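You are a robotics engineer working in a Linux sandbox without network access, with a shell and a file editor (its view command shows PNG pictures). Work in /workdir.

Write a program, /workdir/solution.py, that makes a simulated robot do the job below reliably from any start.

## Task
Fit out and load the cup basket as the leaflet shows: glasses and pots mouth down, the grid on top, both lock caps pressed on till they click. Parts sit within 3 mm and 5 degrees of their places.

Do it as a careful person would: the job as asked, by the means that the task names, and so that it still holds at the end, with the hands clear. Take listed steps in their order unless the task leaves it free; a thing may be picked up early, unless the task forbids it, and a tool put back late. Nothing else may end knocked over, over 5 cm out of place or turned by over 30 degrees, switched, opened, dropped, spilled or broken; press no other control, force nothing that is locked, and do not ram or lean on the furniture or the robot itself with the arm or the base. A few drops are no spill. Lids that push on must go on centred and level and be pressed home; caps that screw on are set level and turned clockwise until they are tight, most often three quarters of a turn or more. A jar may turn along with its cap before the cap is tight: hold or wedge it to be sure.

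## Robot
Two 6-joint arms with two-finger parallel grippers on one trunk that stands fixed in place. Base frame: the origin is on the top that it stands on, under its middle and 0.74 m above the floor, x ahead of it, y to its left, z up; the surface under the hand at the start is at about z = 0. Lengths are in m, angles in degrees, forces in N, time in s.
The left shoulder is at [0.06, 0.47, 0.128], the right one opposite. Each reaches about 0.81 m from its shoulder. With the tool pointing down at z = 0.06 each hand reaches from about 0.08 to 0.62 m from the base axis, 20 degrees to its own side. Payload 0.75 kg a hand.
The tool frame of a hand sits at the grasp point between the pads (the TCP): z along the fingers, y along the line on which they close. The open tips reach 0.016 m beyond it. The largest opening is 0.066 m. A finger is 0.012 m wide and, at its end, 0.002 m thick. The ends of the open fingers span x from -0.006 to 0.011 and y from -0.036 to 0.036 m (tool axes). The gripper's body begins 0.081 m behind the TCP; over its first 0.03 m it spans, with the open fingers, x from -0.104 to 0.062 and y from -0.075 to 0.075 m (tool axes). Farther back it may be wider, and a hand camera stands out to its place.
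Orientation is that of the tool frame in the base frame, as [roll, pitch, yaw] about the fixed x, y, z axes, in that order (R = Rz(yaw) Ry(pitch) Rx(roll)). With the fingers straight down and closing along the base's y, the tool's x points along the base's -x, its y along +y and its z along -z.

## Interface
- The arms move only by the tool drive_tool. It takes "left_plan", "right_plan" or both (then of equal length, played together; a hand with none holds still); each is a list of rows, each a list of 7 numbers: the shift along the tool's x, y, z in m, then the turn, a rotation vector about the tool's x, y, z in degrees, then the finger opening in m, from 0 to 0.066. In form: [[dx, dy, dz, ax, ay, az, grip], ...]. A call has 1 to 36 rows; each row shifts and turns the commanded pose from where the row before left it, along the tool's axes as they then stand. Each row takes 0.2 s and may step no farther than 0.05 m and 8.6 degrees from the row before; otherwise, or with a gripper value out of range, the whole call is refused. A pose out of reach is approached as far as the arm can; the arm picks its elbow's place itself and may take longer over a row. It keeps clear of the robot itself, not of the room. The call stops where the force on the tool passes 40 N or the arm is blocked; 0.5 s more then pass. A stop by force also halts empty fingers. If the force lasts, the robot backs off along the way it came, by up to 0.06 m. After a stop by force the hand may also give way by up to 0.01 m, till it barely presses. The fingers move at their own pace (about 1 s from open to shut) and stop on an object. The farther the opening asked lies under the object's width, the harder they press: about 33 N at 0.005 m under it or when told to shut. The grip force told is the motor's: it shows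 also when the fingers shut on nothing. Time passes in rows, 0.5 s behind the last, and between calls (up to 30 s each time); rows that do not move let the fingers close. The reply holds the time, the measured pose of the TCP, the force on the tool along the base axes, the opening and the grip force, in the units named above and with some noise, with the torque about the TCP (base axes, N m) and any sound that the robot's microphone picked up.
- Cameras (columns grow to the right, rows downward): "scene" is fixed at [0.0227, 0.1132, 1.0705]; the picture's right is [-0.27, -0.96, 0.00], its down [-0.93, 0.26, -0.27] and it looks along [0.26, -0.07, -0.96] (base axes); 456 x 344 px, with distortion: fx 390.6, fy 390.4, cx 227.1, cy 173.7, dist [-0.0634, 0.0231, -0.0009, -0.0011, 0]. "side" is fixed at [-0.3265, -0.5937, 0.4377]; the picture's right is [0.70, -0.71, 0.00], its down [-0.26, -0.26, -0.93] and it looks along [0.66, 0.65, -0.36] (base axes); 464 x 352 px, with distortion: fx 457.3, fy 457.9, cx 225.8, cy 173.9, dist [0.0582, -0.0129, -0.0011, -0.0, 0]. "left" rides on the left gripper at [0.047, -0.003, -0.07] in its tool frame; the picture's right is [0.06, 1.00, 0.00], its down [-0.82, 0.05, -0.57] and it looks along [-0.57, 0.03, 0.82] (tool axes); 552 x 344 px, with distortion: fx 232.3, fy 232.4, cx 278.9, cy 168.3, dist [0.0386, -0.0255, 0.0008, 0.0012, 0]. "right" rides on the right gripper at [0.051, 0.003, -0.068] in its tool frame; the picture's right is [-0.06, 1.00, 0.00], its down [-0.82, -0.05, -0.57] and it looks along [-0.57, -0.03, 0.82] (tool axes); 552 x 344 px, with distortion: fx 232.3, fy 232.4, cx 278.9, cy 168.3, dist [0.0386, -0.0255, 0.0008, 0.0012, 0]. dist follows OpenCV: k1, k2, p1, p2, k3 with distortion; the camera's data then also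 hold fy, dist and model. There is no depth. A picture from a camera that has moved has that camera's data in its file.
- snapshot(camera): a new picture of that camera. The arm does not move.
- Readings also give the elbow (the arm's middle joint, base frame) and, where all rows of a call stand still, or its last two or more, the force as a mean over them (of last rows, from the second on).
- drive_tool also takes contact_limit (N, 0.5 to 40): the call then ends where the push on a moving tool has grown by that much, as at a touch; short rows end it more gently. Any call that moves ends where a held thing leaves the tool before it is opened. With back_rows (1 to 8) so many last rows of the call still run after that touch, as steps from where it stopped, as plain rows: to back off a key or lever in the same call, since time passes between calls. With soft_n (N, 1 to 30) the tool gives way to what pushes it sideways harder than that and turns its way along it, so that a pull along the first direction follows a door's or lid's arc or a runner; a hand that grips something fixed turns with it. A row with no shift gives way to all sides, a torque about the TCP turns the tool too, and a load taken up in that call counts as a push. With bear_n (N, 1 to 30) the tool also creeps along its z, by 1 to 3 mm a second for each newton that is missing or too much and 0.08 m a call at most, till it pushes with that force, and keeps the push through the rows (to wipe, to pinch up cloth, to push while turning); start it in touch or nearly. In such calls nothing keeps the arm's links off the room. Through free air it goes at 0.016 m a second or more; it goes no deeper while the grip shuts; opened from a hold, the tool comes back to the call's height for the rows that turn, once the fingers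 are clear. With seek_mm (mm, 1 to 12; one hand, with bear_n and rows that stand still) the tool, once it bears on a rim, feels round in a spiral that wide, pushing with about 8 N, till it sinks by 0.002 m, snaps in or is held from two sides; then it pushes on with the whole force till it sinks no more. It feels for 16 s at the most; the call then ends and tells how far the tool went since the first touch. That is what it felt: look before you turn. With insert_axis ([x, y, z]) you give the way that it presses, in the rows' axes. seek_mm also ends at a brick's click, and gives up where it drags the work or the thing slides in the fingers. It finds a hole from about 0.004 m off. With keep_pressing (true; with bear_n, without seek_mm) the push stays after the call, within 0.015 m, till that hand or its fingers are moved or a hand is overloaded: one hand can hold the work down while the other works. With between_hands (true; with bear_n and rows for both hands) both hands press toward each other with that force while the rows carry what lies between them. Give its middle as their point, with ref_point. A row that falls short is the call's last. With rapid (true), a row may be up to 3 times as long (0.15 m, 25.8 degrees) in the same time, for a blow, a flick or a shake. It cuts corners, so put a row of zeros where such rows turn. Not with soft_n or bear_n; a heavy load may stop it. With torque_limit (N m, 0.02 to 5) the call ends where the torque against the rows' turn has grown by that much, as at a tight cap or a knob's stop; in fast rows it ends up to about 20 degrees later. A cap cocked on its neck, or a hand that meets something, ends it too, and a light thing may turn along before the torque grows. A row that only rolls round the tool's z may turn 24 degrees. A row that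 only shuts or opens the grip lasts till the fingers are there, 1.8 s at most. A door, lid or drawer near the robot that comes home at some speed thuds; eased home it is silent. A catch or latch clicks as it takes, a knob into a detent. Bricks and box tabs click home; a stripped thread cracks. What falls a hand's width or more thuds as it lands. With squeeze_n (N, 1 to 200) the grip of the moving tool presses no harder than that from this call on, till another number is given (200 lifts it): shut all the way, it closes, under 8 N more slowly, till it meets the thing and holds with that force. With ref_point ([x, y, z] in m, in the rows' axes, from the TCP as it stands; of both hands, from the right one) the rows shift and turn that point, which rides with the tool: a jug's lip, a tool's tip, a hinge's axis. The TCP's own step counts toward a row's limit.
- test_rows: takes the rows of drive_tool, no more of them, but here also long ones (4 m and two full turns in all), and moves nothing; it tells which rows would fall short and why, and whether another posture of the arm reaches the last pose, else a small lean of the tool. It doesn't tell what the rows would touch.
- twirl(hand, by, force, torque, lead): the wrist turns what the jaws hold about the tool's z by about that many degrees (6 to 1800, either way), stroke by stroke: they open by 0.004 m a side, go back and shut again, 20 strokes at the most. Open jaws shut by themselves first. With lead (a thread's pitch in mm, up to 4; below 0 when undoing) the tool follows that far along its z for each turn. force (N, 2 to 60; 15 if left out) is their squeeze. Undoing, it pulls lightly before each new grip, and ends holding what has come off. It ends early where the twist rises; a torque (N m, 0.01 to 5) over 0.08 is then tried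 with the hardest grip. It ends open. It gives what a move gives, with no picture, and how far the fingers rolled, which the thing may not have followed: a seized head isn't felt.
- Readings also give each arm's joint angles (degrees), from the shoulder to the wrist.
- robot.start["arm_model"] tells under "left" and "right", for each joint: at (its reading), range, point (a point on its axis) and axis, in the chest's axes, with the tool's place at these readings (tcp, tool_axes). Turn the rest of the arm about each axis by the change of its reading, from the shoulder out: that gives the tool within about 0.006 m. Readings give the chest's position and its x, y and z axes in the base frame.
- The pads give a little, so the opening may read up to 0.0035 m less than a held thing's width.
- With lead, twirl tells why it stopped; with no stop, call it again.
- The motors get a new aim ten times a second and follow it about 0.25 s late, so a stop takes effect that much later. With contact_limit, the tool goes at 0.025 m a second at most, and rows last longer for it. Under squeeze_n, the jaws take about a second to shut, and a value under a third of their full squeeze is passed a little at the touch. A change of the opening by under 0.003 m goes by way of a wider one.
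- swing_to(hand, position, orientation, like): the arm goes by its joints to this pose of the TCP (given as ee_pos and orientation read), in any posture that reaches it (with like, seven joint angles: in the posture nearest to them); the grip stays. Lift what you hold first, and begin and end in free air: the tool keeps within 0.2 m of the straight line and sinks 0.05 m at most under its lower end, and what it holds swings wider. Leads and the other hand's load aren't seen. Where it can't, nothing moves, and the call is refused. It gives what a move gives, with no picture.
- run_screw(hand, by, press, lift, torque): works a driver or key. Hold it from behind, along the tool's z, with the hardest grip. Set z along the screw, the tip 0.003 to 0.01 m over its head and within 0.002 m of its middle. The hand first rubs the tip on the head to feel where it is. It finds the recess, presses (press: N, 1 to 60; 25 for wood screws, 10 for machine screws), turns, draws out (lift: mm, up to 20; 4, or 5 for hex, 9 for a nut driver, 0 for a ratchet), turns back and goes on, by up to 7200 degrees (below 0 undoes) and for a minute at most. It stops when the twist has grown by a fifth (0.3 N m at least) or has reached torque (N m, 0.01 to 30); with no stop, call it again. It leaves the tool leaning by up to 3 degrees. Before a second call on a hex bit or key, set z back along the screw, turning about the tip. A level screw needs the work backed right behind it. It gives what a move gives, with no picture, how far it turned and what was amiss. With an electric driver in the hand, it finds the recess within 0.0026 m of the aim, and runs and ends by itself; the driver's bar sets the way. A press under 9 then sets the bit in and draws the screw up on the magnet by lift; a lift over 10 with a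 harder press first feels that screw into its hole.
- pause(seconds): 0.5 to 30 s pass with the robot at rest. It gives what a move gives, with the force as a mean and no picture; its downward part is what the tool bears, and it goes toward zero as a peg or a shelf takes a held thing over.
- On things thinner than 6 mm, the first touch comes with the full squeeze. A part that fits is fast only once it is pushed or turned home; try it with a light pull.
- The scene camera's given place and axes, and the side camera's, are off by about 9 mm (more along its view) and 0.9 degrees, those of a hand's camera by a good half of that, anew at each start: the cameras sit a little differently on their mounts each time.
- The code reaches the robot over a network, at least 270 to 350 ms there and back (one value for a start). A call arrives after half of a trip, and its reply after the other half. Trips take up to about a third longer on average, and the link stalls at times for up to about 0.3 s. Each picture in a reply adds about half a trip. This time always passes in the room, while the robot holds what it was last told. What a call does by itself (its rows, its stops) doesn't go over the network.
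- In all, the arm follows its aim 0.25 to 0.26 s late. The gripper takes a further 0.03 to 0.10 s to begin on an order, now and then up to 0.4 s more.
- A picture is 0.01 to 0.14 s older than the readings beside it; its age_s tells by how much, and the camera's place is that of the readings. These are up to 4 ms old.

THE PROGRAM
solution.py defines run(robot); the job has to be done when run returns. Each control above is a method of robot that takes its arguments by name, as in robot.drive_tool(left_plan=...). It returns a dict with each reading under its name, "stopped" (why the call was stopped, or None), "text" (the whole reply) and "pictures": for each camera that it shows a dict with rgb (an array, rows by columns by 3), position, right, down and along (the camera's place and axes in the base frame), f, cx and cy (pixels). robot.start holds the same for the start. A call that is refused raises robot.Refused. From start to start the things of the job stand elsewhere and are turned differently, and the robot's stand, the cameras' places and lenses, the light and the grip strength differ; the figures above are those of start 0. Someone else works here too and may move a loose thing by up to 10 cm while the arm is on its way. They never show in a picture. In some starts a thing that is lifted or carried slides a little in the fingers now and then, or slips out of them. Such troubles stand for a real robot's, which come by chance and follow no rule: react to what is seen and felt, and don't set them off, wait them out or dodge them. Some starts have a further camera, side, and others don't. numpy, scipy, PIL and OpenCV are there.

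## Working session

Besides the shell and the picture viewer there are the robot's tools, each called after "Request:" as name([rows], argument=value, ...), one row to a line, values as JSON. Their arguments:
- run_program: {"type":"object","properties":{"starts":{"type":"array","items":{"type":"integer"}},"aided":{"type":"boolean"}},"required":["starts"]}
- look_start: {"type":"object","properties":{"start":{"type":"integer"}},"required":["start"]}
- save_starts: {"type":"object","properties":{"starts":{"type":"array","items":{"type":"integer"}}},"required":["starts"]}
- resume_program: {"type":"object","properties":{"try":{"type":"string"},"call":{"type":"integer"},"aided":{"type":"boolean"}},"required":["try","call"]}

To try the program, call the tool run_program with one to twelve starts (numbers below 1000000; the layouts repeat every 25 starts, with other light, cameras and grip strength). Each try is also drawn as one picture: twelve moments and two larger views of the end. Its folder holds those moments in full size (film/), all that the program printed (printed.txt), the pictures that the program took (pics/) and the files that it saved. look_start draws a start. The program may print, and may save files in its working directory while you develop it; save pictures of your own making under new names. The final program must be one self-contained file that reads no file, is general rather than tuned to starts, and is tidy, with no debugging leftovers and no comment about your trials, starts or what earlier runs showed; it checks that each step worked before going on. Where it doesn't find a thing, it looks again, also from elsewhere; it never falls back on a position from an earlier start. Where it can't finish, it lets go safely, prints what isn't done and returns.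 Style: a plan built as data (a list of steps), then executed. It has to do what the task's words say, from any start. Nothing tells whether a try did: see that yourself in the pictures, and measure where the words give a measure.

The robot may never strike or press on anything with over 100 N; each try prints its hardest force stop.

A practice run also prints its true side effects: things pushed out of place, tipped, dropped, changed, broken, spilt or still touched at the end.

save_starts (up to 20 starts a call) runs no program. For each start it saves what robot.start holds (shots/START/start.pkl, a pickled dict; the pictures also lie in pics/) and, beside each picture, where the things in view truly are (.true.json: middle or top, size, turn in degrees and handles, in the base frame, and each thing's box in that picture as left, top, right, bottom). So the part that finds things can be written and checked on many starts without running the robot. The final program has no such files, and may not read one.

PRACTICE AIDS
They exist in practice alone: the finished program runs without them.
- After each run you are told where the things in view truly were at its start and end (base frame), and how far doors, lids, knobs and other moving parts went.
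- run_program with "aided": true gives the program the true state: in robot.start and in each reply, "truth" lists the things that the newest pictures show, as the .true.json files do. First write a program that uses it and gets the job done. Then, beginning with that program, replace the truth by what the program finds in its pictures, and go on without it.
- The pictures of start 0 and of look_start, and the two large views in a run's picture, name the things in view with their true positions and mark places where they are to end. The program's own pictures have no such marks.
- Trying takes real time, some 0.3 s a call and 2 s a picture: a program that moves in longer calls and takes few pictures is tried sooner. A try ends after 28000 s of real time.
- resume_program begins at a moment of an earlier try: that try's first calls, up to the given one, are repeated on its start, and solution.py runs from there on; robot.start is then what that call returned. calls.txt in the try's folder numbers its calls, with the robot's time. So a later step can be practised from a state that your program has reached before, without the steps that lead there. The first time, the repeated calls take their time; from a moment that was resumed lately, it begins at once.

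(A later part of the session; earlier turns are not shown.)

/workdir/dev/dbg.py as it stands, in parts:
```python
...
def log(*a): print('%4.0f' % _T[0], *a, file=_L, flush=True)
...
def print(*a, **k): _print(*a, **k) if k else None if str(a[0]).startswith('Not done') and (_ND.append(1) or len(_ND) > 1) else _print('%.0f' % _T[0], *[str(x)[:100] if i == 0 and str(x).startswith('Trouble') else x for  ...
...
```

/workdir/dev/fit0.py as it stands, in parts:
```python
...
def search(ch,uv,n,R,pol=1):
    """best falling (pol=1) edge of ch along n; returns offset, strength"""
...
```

```bash
cd /workdir && ./lg 040_start126 300 400 150 | grep "miss\|TROUBLE\|pick\|CHECK\|RELAY\| go "; echo; ./lg 040_start131 235 340 150 | grep "miss\|TROUBLE\|pick\|CHECK\|RELAY\| go "; cat > dev/q10.py <<'E'
import re,glob,collections
C=collections.defaultdict(list)
for f in sorted(glob.glob('runs/0[34]*/log.txt')):
    if f[5:8] not in('033','034','035','037','040'): continue
    n=0;st=None
    for l in open(f):
        if ' miss ' in l: n+=1
        m=re.search(r'CHECK ([a-z ]+) \[',l)
        if m and n: C[m[1]].append(n);n=0
for k,v in C.items(): print(k,sorted(collections.Counter(v).items()))
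E
python3 dev/q10.py
```

```text
 309   miss [ 0.4 -0.2 40.6 13.2  1.2 -1.5] F [  6.1 -11.3   0.8] pad [ 0.2  0.1 34.3] w 3.1
 314   miss [ 0.7 -0.5 33.3 -4.8 29.  10.8] F [  5.4 -10.7   2.8] pad [ 0.3  0.1 34.5] w 3.2
 324   miss [-1.2  0.9 40.3  6.8  2.8 -5.6] F [  5.1 -10.7   0.2] pad [ 0.3  0.1 34.5] w 3.1
 330   miss [ 0.1 -0.6 42.8 -5.2 -2.6 -2.7] F [-3.6  6.9 -1.6] pad [ 0.3  0.1 34.6] w 3.1
 335   miss [  0.8  -0.9  34.6 -12.9  13.5   8.1] F [ 5.3 -9.4  5. ] pad [ 0.3  0.1 34.4] w 3.2
 339   miss [ 0.4 -0.4 42.4 -1.9 -0.4 -4.2] F [-3.9  7.3 -2.7] pad [ 0.3  0.1 34.5] w 3.1
 344   miss [  2.2  -1.3  36.1 -13.8  -3.9   4.3] F [ 6.3 -9.4  3.1] pad [ 0.3  0.1 34.4] w 3.1
 344 TROUBLE the cross divider does not go in
 349    go left [329.9 427.1 228. ] [-8. 95. 96.  0. 89. -8.]
 354    go right [255.7 -92.1 269. ] [62. 73. 65. -0. 87.  0.]
 356    go right [ 285.9 -189.5  219.4] [ 37.  94. 104.  30.  60. -61.]
 359    go left [298.4 -45.7 112.5] [-66.  34.  31.   1.  89. -63.]
 370   miss [ 0.2 -0.7 41.6 -4.7 -1.2 -6.4] F [-4.5  8.1 -1.6] pad [ 0.2  0.1 34.5] w 3.1
 375   miss [ 0.2  0.1 29.3  4.5  1.7 -1.2] F [  6.  -10.4  -0.1] pad [ 0.3  0.1 34.2] w 3.2
 386   CHECK cross divider [ 0.2 -0.1  0.5 14.9 -1.1 -0.3] True
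 386    go left [279.9 427.1 228. ] [-10. 104. 104.   0.  91. -10.]
 392    go right [ 288.5 -155.5  192.7] [ 42.  89. 104.  30.  53. -59.]
 393   pick left cross divider [485.6 268.1   5.9 -94.8   0.2] lean 0 at [ 0.  0. 34.] cost 11.3
 393    go left [447.4 283.2 172.7] [-27.  72.  81.   3.  70. -14.]
 396    go left [509.7 263.  170. ] [-24.  51.  50.   0.  91.  70.]

 240   miss [ 1.8  1.7 40.9  3.6 -5.5 -1. ] F [-0.8  1.  -0.3] pad [ 0.5  0.3 32.6] w 3.2
 247   miss [ 0.2  0.9 41.2  5.  -1.8  1.3] F [ 2.4 -4.   0.6] pad [ 0.9  0.4 32.5] w 3.2
 253   miss [ -1.2   2.3  33.7  19.   25.6 -16.7] F [ 3.4 -7.3  3.2] pad [ 1.6  0.3 32.5] w 3.2
 257   miss [ 0.8  0.6 41.8  0.   0.4  1.2] F [ 3.3 -6.2  0.4] pad [ 0.8  0.4 32. ] w 3.2
 263   miss [-1.3  0.1 40.2  2.5 -0.4  2.7] F [-1.9  2.9 -1.7] pad [ 1.9  0.4 32.3] w 3.2
 266   miss [ 0.1  0.7 41.8 -0.7 -5.6 -2.6] F [-3.   7.4 -2.6] pad [ 2.   0.4 32.1] w 3.2
 272   miss [ -0.8   2.8  33.5  14.8  31.2 -19.8] F [ 4.2 -7.6  3.8] pad [ 1.7  0.3 32.4] w 3.2
 276   miss [-0.4  0.1 40.7 -4.2 -3.2  4.4] F [-1.1  1.1 -1.1] pad [ 2.   0.5 31.9] w 3.2
 281   miss [ -1.9   1.7  31.2  13.3  38.7 -14.6] F [ 3.4 -7.9  3.6] pad [ 2.2  0.3 33.8] w 3.2
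 281 TROUBLE the long divider does not go in
 286    go left [330.  435.5 228. ] [-8. 95. 96.  0. 89. -8.]
 290    go right [295.5 -74.2 282.2] [60. 63. 48.  0. 94. -1.]
 293    go right [ 190.4 -100.3  227. ] [ 83.  87.  96. -29.  60.  57.]
 296    go left [311.7  14.9 112.1] [-59.  47.  55.  -5.  77.  37.]
 304   miss [-1.2  0.5 41.8  7.6  1.6  1.6] F [ 1.5 -1.6  1. ] pad [ 1.3  0.4 32.4] w 3.2
 307   miss [-0.3  0.6 42.   4.   2.8  0.9] F [-4.4  6.  -0.4] pad [ 1.3  0.4 32. ] w 3.2
 312   miss [-0.5  0.6 28.5  7.2  7.  -0.4] F [ 4.  -7.2  0.1] pad [ 1.1  0.4 32.1] w 3.2
 323   CHECK long divider [ 1.9  0.6  0.2 12.9 -0.4 -2. ] True
 323    go left [280.  435.5 228. ] [-10. 104. 104.   0.  91. -10.]
 329    go right [ 326.7 -177.   227. ] [ 36.  87.  95.  29.  60. -58.]
 332   pick left cross divider [489.9 310.5   5.9 -74.5   0.4] lean 10 at [ 0.  0. 34.] cost 17.7
 332    go left [452.  305.2 168.8] [-27.  70.  80.   8.  72. -44.]
 334    go left [507.7 335.6 168.6] [-14.  60.  66.  -9.  79.  62.]
long divider [(2, 66), (3, 15), (4, 6), (5, 8), (13, 1)]
cross divider [(2, 70), (3, 14), (4, 4), (5, 5), (6, 1), (8, 1), (9, 1)]
cream pot [(1, 93), (2, 41), (3, 8), (4, 5), (5, 4)]
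sauce pot [(1, 79), (2, 32), (3, 14), (4, 5), (5, 4)]
shot glass [(1, 92), (2, 30), (3, 9), (4, 8), (5, 2), (6, 1)]
grid [(2, 37), (4, 1), (5, 1)]
lock cap [(2, 56), (3, 14), (4, 5), (5, 3)]
```

```bash
cd /workdir && wc -l src/*
```

```text
    99 src/a_geometry.py
   246 src/b_shapes.py
   361 src/c_vision.py
   212 src/d_arm.py
   142 src/e_planner.py
   423 src/f_bench.py
   536 src/g_job.py
  2019 total
```

```bash
cd /workdir && cat src/g_job.py
```

```text
# ---------------------------------------------------------------- the job

# A part and its place in the basket, whose x runs from post to post and whose y points to the back row.
Step = namedtuple('Step', 'shape x y z turn')

PLAN = (
    [Step(LONG_DIVIDER, 0, y, FLOOR, 0) for y in (32, -32)]
    + [Step(CROSS_DIVIDER, x, 0, FLOOR, 90) for x in (34, -34)]
    + [Step(CREAM_POT, x, 64, FLOOR, 0) for x in (-68, 0, 68)]
    + [Step(SAUCE_POT, x, 0, FLOOR, 0) for x in (-68, 0, 68)]
    + [Step(GLASS, x, -64, FLOOR, 0) for x in (-68, 0, 68)]
    + [Step(GRID, 0, 0, POST_TOP, 0)]
    + [Step(CAP, x, 0, POST_TOP + GRID_PLATE, 0) for x in (-PIN_X, PIN_X)])

ATTEMPTS = 16
SURVEYS = 3
# A divider goes in one end first: its slide along, its height over the rim and its tilt in degrees.
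DIVIDER_WAY_IN = ((-2, 4, 0), (-2, 4, 3), (-2, 0, 3), (2, 0, 3), (2, -6, 0), (0, -9, 0))
PRESS_FORCE = 34.0
SLIDE_LIMIT = 42.0

Move = namedtuple('Move', 'cost arm thing take leave')


def place_of(step):
    return shift(step.x, step.y, step.z) @ turn(Z, step.turn)


def sits_right(step, frame):
    """Whether a pose in the basket is the step's place. A grid or cap that is down on the pins is centred by them."""
    error = inv(place_of(step)) @ frame
    swivel = 0 if isinstance(step.shape, Round) else wrapped(bearing(error[:, 0]), 180)
    play = 2.1 if step.shape in CUPS else 2.9 if step.shape in DIVIDERS else 10
    return norm(error[:2, 3]) < play and -4 < error[2, 3] < 2.6 and tilt(error) < 4 and abs(swivel) < 2


class Job(Bench):
    """Takes the parts to their places."""

    def __init__(self, robot):
        super().__init__(robot)
        self.home = None
        self.doubted = None
        self.tried = []
        self.origin = None
        self.misfit = False

    # ------------------------------------------------------------ choosing moves

    def takes(self, things, room=3.0):
        """The moves, as yet without an end, with which a free hand can take one of the things."""
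        moves = []
        for thing, arm in itertools.product(things, [arm for arm in self.arms if not arm.load]):
            cloud = cloud_of(self.standing(but=thing))
            holds = [(cost, best_hold(arm, thing.shape, thing.frame, grip, cloud, taking=True, room=room))
                     for cost, grip in grips_of(thing)]
            moves += [Move(cost + take.cost + 15 * self.tries(take), arm, thing, take, None)
                      for cost, take in holds if take]
        return moves

    def tries(self, hold):
        """How often the hand has been sent to this very hold."""
        twists = [to_twist(inv(tool) @ hold.frame @ hold.tool) for tool in self.tried]
        return sum(norm(twist / (1, 1, 1, 15, 15, 15)) < 10 for twist in twists)

    def best_move(self, takes, goal):
        """The easiest of these takes that can end at the goal; None if there is none."""
        moves = []
        for move in takes:
            cloud = cloud_of(self.standing(but=move.thing))
            leave = best_hold(move.arm, move.thing.shape, goal, move.take.tool, cloud, taking=False)
            if leave:
                moves.append(move._replace(cost=move.cost + leave.cost, leave=leave))
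        return min(moves, key=lambda move: move.cost, default=None)

    def hindrances(self, things):
        """The other round parts that crowd one of the things, the nearest first."""
        gaps = {other: clearance(things, cloud_of([other])) for other in self.loose
                if isinstance(other.shape, Round) and other not in things}
        return sorted((other for other in gaps if gaps[other] < 30), key=gaps.get)

    def free_spots(self, shape):
        """Poses at which a part could stand free on the table, those between the arms first."""
        cloud = cloud_of(self.standing())
        spots = sorted(lattice(range(110, 480, 30), range(-330, 331, 30), (TABLE,)),
                       key=lambda spot: norm(spot - 200 * X))
        return (shift(*spot) for spot in spots if clearance([Thing(shape, shift(*spot))], cloud) > 38)

    def relay_move(self, takes, goal):
        """A move that stands a part where the goal can be reached from.

        A fallen part is stood up first, by way of its side if need be.
        """
        shape, fallen = takes[0].thing.shape, [move for move in takes if not upright(move.thing.frame)]
        spots = list(self.free_spots(shape))
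        options = [(spot, goal) for spot in spots]
        if fallen:
            options = [(spot @ stance, spot) for stances in ([shift()], shape.fallen[::3])
                       for spot in spots[::3] for stance in stances]
        for frame, onward in options:
            move = self.best_move(fallen or takes, frame)
            if move and self.best_move(self.takes([Thing(shape, frame)]), onward):
                return move
        return None

    def leave_hold(self, arm, goal):
        """How the arm can leave its load at the goal as it holds it now; None if it can't."""
        return best_hold(arm, arm.load.shape, goal, inv(arm.load.frame), cloud_of(self.standing()), taking=False)

    def slide_to(self, offset):
        """A way to slide the basket to so many mm from where it first stood; None if there is none."""
        slide = shift(*self.home + offset - self.basket.frame[:2, 3])
        others = cloud_of(self.fixed + self.rack + self.loose + [self.leaflet])
        path = [Thing(BASKET, shift(*share * slide[:2, 3]) @ self.basket.frame) for share in (0.25, 0.5, 0.75, 1)]
        if clearance(path, others) < min(clearance([self.basket], others) - 1, 12):
            return None
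        moves = [move._replace(leave=move.take._replace(frame=slide @ move.take.frame))
                 for move in self.takes([self.basket]) if move.arm.reaches(slide @ move.take.frame @ move.take.tool)]
        return min(moves, key=lambda move: move.cost, default=None)

    def slide_move(self, step, holders):
        """The slide that brings the step's place within reach of an (arm, grip) pair; None if there is none."""
        others = cloud_of(self.fixed + self.rack + self.loose + [self.leaflet])
        carried = cloud_of([self.basket] + self.contents())
        holders = {(arm, grip.tobytes()): (arm, grip) for arm, grip in holders}.values()
        offsets = lattice(range(-150, 151, 10), range(-150, 151, 10))
        for offset in sorted(offsets[norm(offsets, axis=1) < (SLIDE_LIMIT if step.shape in CUPS else 150)], key=norm):
            slide = shift(*self.home + offset - self.basket.frame[:2, 3])
            goal, cloud = slide @ self.basket.frame @ place_of(step), np.vstack([others, carry(slide, carried)])
            if any(best_hold(arm, step.shape, goal, grip, cloud, taking=False, spare=15) for arm, grip in holders):
                move = self.slide_to(offset)
                if move:
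                    return move
        return None

    def make_way(self, things):
        """A slide of the basket away from one of the things, which it hems in; None if there is none."""
        bearings = [bearing((self.basket.frame - thing.frame)[:, 3]) + degrees for degrees in (0, 30, -30, 60, -60)
                    for thing in things if 110 < apart(thing.frame, self.basket.frame) < 190 + thing.shape.radius]
        offsets = [self.basket.frame[:2, 3] - self.home + 40 * turn(Z, degrees)[:2, 0] for degrees in bearings]
        return next(filter(None, map(self.slide_to, offsets)), None)

    # ------------------------------------------------------------ handling

    def watch(self, arm, shape, holds):
        """Set the other hand where it sees the basket and is out of the way of these holds."""
        hand, leave = hand_shape(round(WIDE)), holds[-1]
        reserved = [Thing(hand, shift(z=rise) @ hold.frame @ hold.tool) for hold in holds for rise in (0, 60, 120)]
        reserved += [Thing(hand, hold.frame @ hold.tool @ LOOK_BACK) for hold in holds[:-1]]
        reserved.append(Thing(shape, shift(z=SAFE_HEIGHT - leave.frame[2, 3]) @ leave.frame))
        heading = bearing(leave.frame[:, 1]) if shape in DIVIDERS else None
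        watcher = self.other(arm)
        target = carry(self.basket.frame, (75 if shape is CAP else 45) * Z)
        tool = viewpoint(watcher, target, 290, 36 if shape is GRID else 46, self.standing() + reserved, heading)
        if norm(to_twist(inv(watcher.tool) @ tool) / (1, 1, 1, 5, 5, 5)) > 25:
            if apart(arm.tool, self.basket.frame) < 300:
                self.rest(arm)
            self.go(watcher, tool)

    def grasp(self, move):
        """Close the fingers on a thing, looking at it on the way down; returns it as the hand holds it."""
        arm, shape, hold, looks = move.arm, move.thing.shape, move.take, []
        covers = [thing for thing in self.standing(but=move.thing) if thing.shape is not RACK]
        slack = resting_slack(hold.frame)
        self.tried.append(hold.frame @ hold.tool)
        if shape in DIVIDERS:
            self.aim_camera(arm, carry(hold.frame, 25 * Z), 230, 62, bearing(hold.frame[:, 1]))
            looks.append(arm.snap())
        self.go(arm, hold.frame @ hold.tool @ LOOK_BACK)
        looks.append(arm.snap())
        self.loose = [thing for thing in self.loose if thing is not move.thing]
        if isinstance(shape, Perforated):
            thing = track_mesh(looks[0], shape, hold.frame, covers)
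        else:
            guesses = nudged(hold.frame, 24 if shape in DIVIDERS else 12, 12, 1.2)
            thing = fit(looks, shape, best_of(looks, shape, guesses, covers), slack, covers)
        if presence(looks, thing, covers) < 0.25:
            raise Trouble(f'the {shape.name} is not where it was')
        self.confirm_room(looks[-1], thing, hold)
        above = shift(z=cloud_of([thing])[:, 2].max() - carry(thing.frame @ hold.tool, PAD)[2] + 14)
        arm.opening = hold.opening
        arm.settle(above @ thing.frame @ hold.tool, 3, pace=14)
        looks.append(arm.snap())
        frame = best_of(looks, shape, nudged(thing.frame, 4, 4, 1), covers)
        frame = fit(looks, shape, frame, slack, covers, spans=(8 if shape in DIVIDERS else 5, 4, 3, 2)).frame
        thing = fit(looks[-1:], shape, frame, slack / 10, covers, spans=(3, 2))
        if presence(looks[-1:], thing, covers) < 0.25:
            raise Trouble(f'the {shape.name} is not where it was')
        if shape is CAP and self.upset:
            self.confirm_stance(looks, thing, covers)
        arm.settle(above @ thing.frame @ hold.tool, 1.5)
        arm.settle(thing.frame @ hold.tool, 1.0)
        arm.grip(0)
        if not arm.holds(shape):
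            raise Trouble(f'the fingers missed the {shape.name}')
        off_centre = carry(inv(arm.tool) @ thing.frame @ hold.tool, PAD) - PAD
        return Thing(shape, shift(*off_centre * (1, 0, 1)) @ inv(hold.tool))

    def confirm_room(self, shot, thing, hold):
        """See that no cup has been put where the fingers are to go."""
        hand = Thing(hand_shape(round(hold.opening)), thing.frame @ hold.tool)
        for cup in self.sighted([shot], hand.frame[:2, 3], {other.shape for other in self.loose} & set(CUPS), span=70):
            if not overlaps(cup, [thing] + self.standing()) and clearance([hand], cloud_of([cup])) < 3:
                self.doubted = cup.frame
                raise Trouble(f'a {cup.shape.name} has been put next to the {thing.shape.name}')

    def confirm_stance(self, looks, thing, covers):
        """From afar a cap looks much the same whichever way it rests; close pictures tell."""
        frames = itertools.islice(scan(looks, thing.shape, self.stances(thing.shape), thing.middle[:2], 0), 12)
        seen = max(filter(None, (identify(looks, thing.shape, frame, covers) for frame in [thing.frame, *frames])),
                   key=lambda option: option.quality, default=None)
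        if seen is None:
            raise Trouble(f'the {thing.shape.name} is not made out')
        if seen.frame[:, 2] @ thing.frame[:, 2] < 0.95:
            self.loose, self.doubted = self.loose + [seen], None
            raise Trouble(f'the {thing.shape.name} rests otherwise than it seemed')

    def pick(self, move):
        self.doubted = self.origin = move.thing.frame
        self.misfit = False
        move.arm.load = self.grasp(move)
        move.arm.creep(shift(z=move.thing.shape.grip.entry + 4) @ move.arm.tool, pace=6)
        self.doubted = None
        self.clear_shoulder(move.arm)

    def clear_shoulder(self, arm):
        if fouls_shoulder(arm, arm.bulk(arm.tool)[1:], 4):
            slide = sidestep(arm, cloud_of(self.around(arm)))
            arm.creep(shift(z=20) @ arm.tool, shift(z=25) @ slide @ arm.tool, pace=8)

    def slide_basket(self, move):
        arm, slide = move.arm, move.leave.frame @ inv(move.take.frame)
        self.rest(self.other(arm))
        self.grasp(move)
        arm.creep(slide @ arm.tool, pace=3)
        self.basket.frame = slide @ self.basket.frame
        self.let_go(arm)
        self.find_basket()

    def measure_load(self, arm, at_basket=True):
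        """Find anew how the part sits in the fingers."""
        shape = arm.load.shape
        if not arm.holds(shape):
            raise Trouble(f'the {shape.name} has slipped')
        shots = self.look(arm, arm.bulk(arm.tool)[1:]) if at_basket else [arm.snap()]
        pivot, swing = carry(inv(arm.load.frame), PAD), 0 if shape is CAP else 180
        along = 7.5 if isinstance(shape, Round) else 15
        slides = lattice(around_zero(-along, along, 1.5), (0,), around_zero(-12, 6, 1.5))
        slack = (2, 0.3, 2, 8, 5 + swing / 5, 0.01 if isinstance(shape, Round) else 8)

        def found_near(swung):
            frames = np.concatenate([slid(twisted(arm.tool @ arm.load.frame, np.r_[0, 0, 0, angle * Y], pivot), slides)
                                     for angle in swung + around_zero(-swing, swing, 20)])
            if at_basket:
                return self.measure(shots, shape, frames, slack, pivot)
            return max((fit(shots, shape, frame, slack, spans=(4, 3, 2), pivot=pivot)
                        for frame in (frames[0], best_of(shots, shape, frames))), key=lambda thing: thing.quality)

        found = found_near(0)
        if found.quality < 0.45:
            swung = max((found_near(share * swing) for share in (-3.5, -1.8, 1.8, 3.5)),
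                        key=lambda thing: thing.quality)
            found = swung if swung.quality > 0.6 else found
        if found.quality < 0.35:
            raise Trouble(f'the {shape.name} is not made out in the fingers')
        arm.load.frame = inv(arm.tool) @ found.frame

    def miss(self, arm, place):
        """Measure how far the load lies from a pose in the basket, as a twist."""
        self.measure_load(arm)
        return to_twist(inv(self.basket.frame @ place) @ arm.tool @ arm.load.frame)

    def put(self, arm, place):
        """Lower the load into its place in the basket."""
        shape, grip = arm.load.shape, arm.load.shape.grip

        def tool_at(height, along=0, degrees=0):
            return self.basket.frame @ place @ shift(along, 0, height) @ turn(Y, degrees) @ inv(arm.load.frame)

        def line_up(height):
            for _ in range(4):
                if apart(arm.drawn_in(tool_at(height)), tool_at(height)) > 0.5:
                    raise Trouble(f'the place of the {shape.name} is out of reach')
                arm.settle(tool_at(height), 0.6, arm.load.frame[:3, 3])
                miss = self.miss(arm, place)
                if np.all(abs(miss[:2]) + (0, abs(miss[5]) * shape.radius / 1000) < grip.play) and abs(miss[4]) < 30:
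                    return

        def goes_in():
            line_up(grip.entry + 4)
            way = DIVIDER_WAY_IN if shape in DIVIDERS else ((0, -8, 0),)
            arm.creep(*[tool_at(grip.entry + height, along, degrees) for along, height, degrees in way], pace=2)
            miss = self.miss(arm, place)
            return miss[2] + abs(miss[4]) * shape.radius / 1000 < grip.entry - 3

        def lands():
            line_up(4.5)
            arm.creep(tool_at(-1), pace=3)
            return apart(arm.tool @ arm.load.frame, self.basket.frame @ place) < 1.2

        if shape is GRID:
            self.go(arm, tool_at(grip.entry + 60))
            if self.far_look(arm, arm.bulk(arm.tool)[1:])[1] is None:
                raise Trouble('the basket is not made out')
            self.measure_load(arm)
        self.go(arm, tool_at(grip.entry + 24))
        self.measure_load(arm)
        if shape in CUPS:
            arm.settle(tool_at(grip.entry + 4), 1.2, arm.load.frame[:3, 3])
            self.measure_load(arm)
            any(lands() for _ in range(4))
        elif not any(goes_in() for _ in range(3)):
            self.misfit = shape not in DIVIDERS
            raise Trouble(f'the {shape.name} does not go in')
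        elif shape is CAP:
            self.press(arm, tool_at(2))
        else:
            arm.creep(tool_at(-1.5), pace=3)

    def press(self, arm, tool):
        """Push down from the pose, a little harder each time, till the cap has clicked; then ease off."""
        for depth in range(0, 40, 2):
            heard = arm.follow([shift(z=-depth) @ tool])
            clicked = 'snap' in heard or 'click' in heard
            if clicked or arm.force[2] > PRESS_FORCE:
                break
        if clicked:
            arm.follow([shift(z=-depth - 2) @ tool])
        else:
            print('A lock cap was pressed on, but no click was heard.')
        arm.creep(arm.tool)

    def set_down(self, arm, frame):
        """Stand the load on the table."""
        shape = arm.load.shape
        self.rest(self.other(arm))
        self.go(arm, shift(z=50) @ frame @ inv(arm.load.frame))
        with contextlib.suppress(Trouble):
            self.measure_load(arm, at_basket=False)
            arm.settle(shift(z=16) @ frame @ inv(arm.load.frame), 1)
        arm.creep(shift(z=-4) @ frame @ inv(arm.load.frame), pace=2)
        self.let_go(arm)
        self.loose.append(Thing(shape, frame))

    def let_go(self, arm):
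        arm.load = None
        arm.grip(min(arm.width + RELEASE + 1, WIDE))
        arm.creep(shift(z=45) @ arm.tool, pace=7)
        arm.grip(WIDE)

    def check(self, arm, steps):
        """Measure parts in their places. One that does not sit right counts as loose, one that is not there as lost."""
        shots = self.look(arm, [Thing(step.shape, self.basket.frame @ place_of(step)) for step in steps])
        faults = []
        for step in steps:
            self.fitted.pop(step, None)
            guesses = nudged(self.basket.frame @ place_of(step), 7.5, 7.5, 1.5)
            part = self.measure(shots, step.shape, guesses, (2, 2, 2, 20, 20, 20))
            if presence(shots, part, [self.basket] + self.contents()) < 0.5:
                faults.append(f'a {step.shape.name} is not made out in its place')
            elif not sits_right(step, inv(self.basket.frame) @ part.frame):
                self.loose.append(part)
                faults.append(f'a {step.shape.name} does not sit right')
            else:
                self.fitted[step] = Thing(step.shape, inv(self.basket.frame) @ part.frame)
                if step.shape is GRID:
                    self.basket = Thing(COVERED_BASKET, part.frame @ inv(place_of(step)))
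        if faults:
            raise Trouble(', '.join(faults))

    def audit(self, steps):
        """Look into the basket from both sides and check these steps."""
        for arm in sorted(self.arms, key=lambda arm: apart(arm.tool, self.basket.frame)):
            self.aim_camera(arm, carry(self.basket.frame, 45 * Z), 270, 54)
        self.check(self.arms[0], steps)

    # ------------------------------------------------------------ steps

    def fetch(self, step):
        """Pick up a part for the step, or bring it or the basket within reach first."""
        things = [thing for thing in self.loose if thing.shape is step.shape]
        things = [thing for thing in things if apart(thing.frame, self.basket.frame) < 120] or things
        if not things:
            raise Trouble(f'no {step.shape.name} is found')
        goal, takes = self.basket.frame @ place_of(step), self.takes(things)
        ready = [move for move in takes if upright(move.thing.frame)]
        move = self.best_move(ready, goal)
        if move:
            self.watch(move.arm, step.shape, [move.take, move.leave])
            if step.shape is GRID:
                self.look_from(move.arm, shift(z=GRID.grip.entry + 24) @ move.leave.frame @ move.leave.tool)
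            self.pick(move)
            self.deliver(move.arm, step, move.leave)
            return
        move = ready and step.shape is not CAP and self.slide_move(step, [(move.arm, move.take.tool) for move in ready])
        takes = takes or self.takes(self.hindrances(things)[:1])
        move = move if takes else self.make_way(things)
        if move:
            self.slide_basket(move)
            return
        takes = takes or self.takes([thing for thing in things if thing.shape in CUPS], room=-3)
        move = takes and isinstance(takes[0].thing.shape, Round) and self.relay_move(takes, goal)
        if not move:
            raise Trouble(f'the {step.shape.name} or its place is out of reach')
        self.rest(self.other(move.arm))
        self.pick(move)
        self.set_down(move.arm, move.leave.frame)

    def deliver(self, arm, step, hold):
        self.put(arm, inv(self.basket.frame) @ hold.frame)
        self.let_go(arm)
        self.check(arm, [step])

    def advance(self, step):
        """Do what comes next for the step, from the state that things are in."""
        self.basket.frame = levelled(self.basket.frame, TABLE)
        arm = next((arm for arm in self.arms if arm.load), None)
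        if arm is None:
            strayed = step.shape in CUPS and norm(self.basket.frame[:2, 3] - self.home) > SLIDE_LIMIT + 4
            move = strayed and self.slide_to(np.zeros(2))
            if move:
                self.slide_basket(move)
            if step.shape is GRID:
                self.audit([done for done in self.fitted if done.shape in CUPS])
            self.fetch(step)
            return
        suits = arm.load.shape is step.shape and not self.misfit
        hold = suits and self.leave_hold(arm, self.basket.frame @ place_of(step))
        if hold:
            self.watch(arm, step.shape, [hold])
            self.deliver(arm, step, hold)
            return
        move = suits and step.shape is not CAP and self.slide_move(step, [(arm, inv(arm.load.frame))])
        if move:
            self.slide_basket(move)
        else:
            self.put_aside(arm)

    def put_aside(self, arm):
        """Put the load back where it came from, or else wherever it can stand or lie."""
        shape, cloud = arm.load.shape, cloud_of([thing for thing in self.standing() if thing.shape is not RACK])
        vacant = apart(self.origin, self.basket.frame) > 140 and clearance([Thing(shape, self.origin)], cloud) > 3
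        spots = list(self.free_spots(shape))
        lying = [spot @ stance for spot in spots for stance in shape.fallen[::3]]
        frames = [self.origin] * bool(vacant) + spots + lying
        holds = (self.leave_hold(arm, frame) for frame in frames if not fouls_shoulder(arm, [Thing(shape, frame)]))
        hold = next(filter(None, holds), None)
        if hold is None:
            raise Trouble(f'there is no room for the {shape.name}')
        self.set_down(arm, hold.frame)

    def back_off(self, arm):
        """Let go of what is not held properly, and rise into free air."""
        if arm.load and not arm.holds(arm.load.shape):
            arm.load, self.doubted, self.last_fall = None, arm.tool, arm.tool
        if arm.load is None and arm.opening == 0:
            arm.grip(min(arm.width + RELEASE + 1, WIDE))
        self.clear_shoulder(arm)
        rise = SAFE_HEIGHT - lowest(arm.bulk(arm.tool))
        if rise > 10:
            arm.creep(shift(z=rise) @ arm.tool, pace=6)
        if arm.load is None and arm.opening < WIDE:
            arm.grip(WIDE)

    def uncover(self):
        """Take off a grid that lies askew on the basket."""
        takes = self.takes([thing for thing in self.loose
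                            if thing.shape is GRID and apart(thing.frame, self.basket.frame) < 120])
        if takes:
            move = min(takes, key=lambda move: move.cost)
            self.rest(self.other(move.arm))
            self.pick(move)
            self.misfit = True

    def recover(self, step):
        """Get clear after trouble and see where things stand now."""
        for arm in self.arms:
            self.back_off(arm)
        self.uncover()
        self.find_basket()
        doubts = [] if self.doubted is None else [self.doubted]
        self.loose = [thing for thing in self.loose if all(apart(thing.frame, doubt) > 130 for doubt in doubts)]
        if self.upset:
            self.rummage()
        for doubt in doubts if self.missing() else ():
            self.inspect(doubt[:2, 3], self.missing())
        self.doubted = None
        if step.shape in self.missing() and not any(arm.load for arm in self.arms):
            with contextlib.suppress(Trouble):
                self.audit([step])
        if self.missing() and self.vain_surveys < SURVEYS:
            self.survey()

    def execute(self, plan):
        """Always work on the first step that is not done, till all are done or one has used up its attempts."""
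        attempts, troubled = dict.fromkeys(plan, ATTEMPTS), False
        while True:
            step = next((step for step in plan if step not in self.fitted), None)
            if step is None or not attempts[step]:
                return
            attempts[step] -= 1
            try:
                if self.home is None:
                    self.calibrate()
                    self.home = self.basket.frame[:2, 3]
                    self.survey()
                elif troubled:
                    self.recover(step)
                else:
                    self.advance(step)
                troubled = False
            except Trouble as trouble:
                print(f'Trouble: {trouble}.')
                troubled = True

    def withdraw(self):
        """Set down what is still held, and take the hands clear."""
        for arm in self.arms * 3:
            try:
                self.back_off(arm)
                if arm.load:
                    self.put_aside(arm)
                self.rest(arm)
            except Trouble as trouble:
                print(f'Trouble: {trouble}.')


def run(robot):
    job = Job(robot)
    try:
        job.execute(PLAN)
    finally:
        job.withdraw()
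    for step in PLAN:
        if step not in job.fitted:
            print(f'Not done: the {step.shape.name} at x = {step.x:.0f}, y = {step.y:.0f} mm in the basket.')
```

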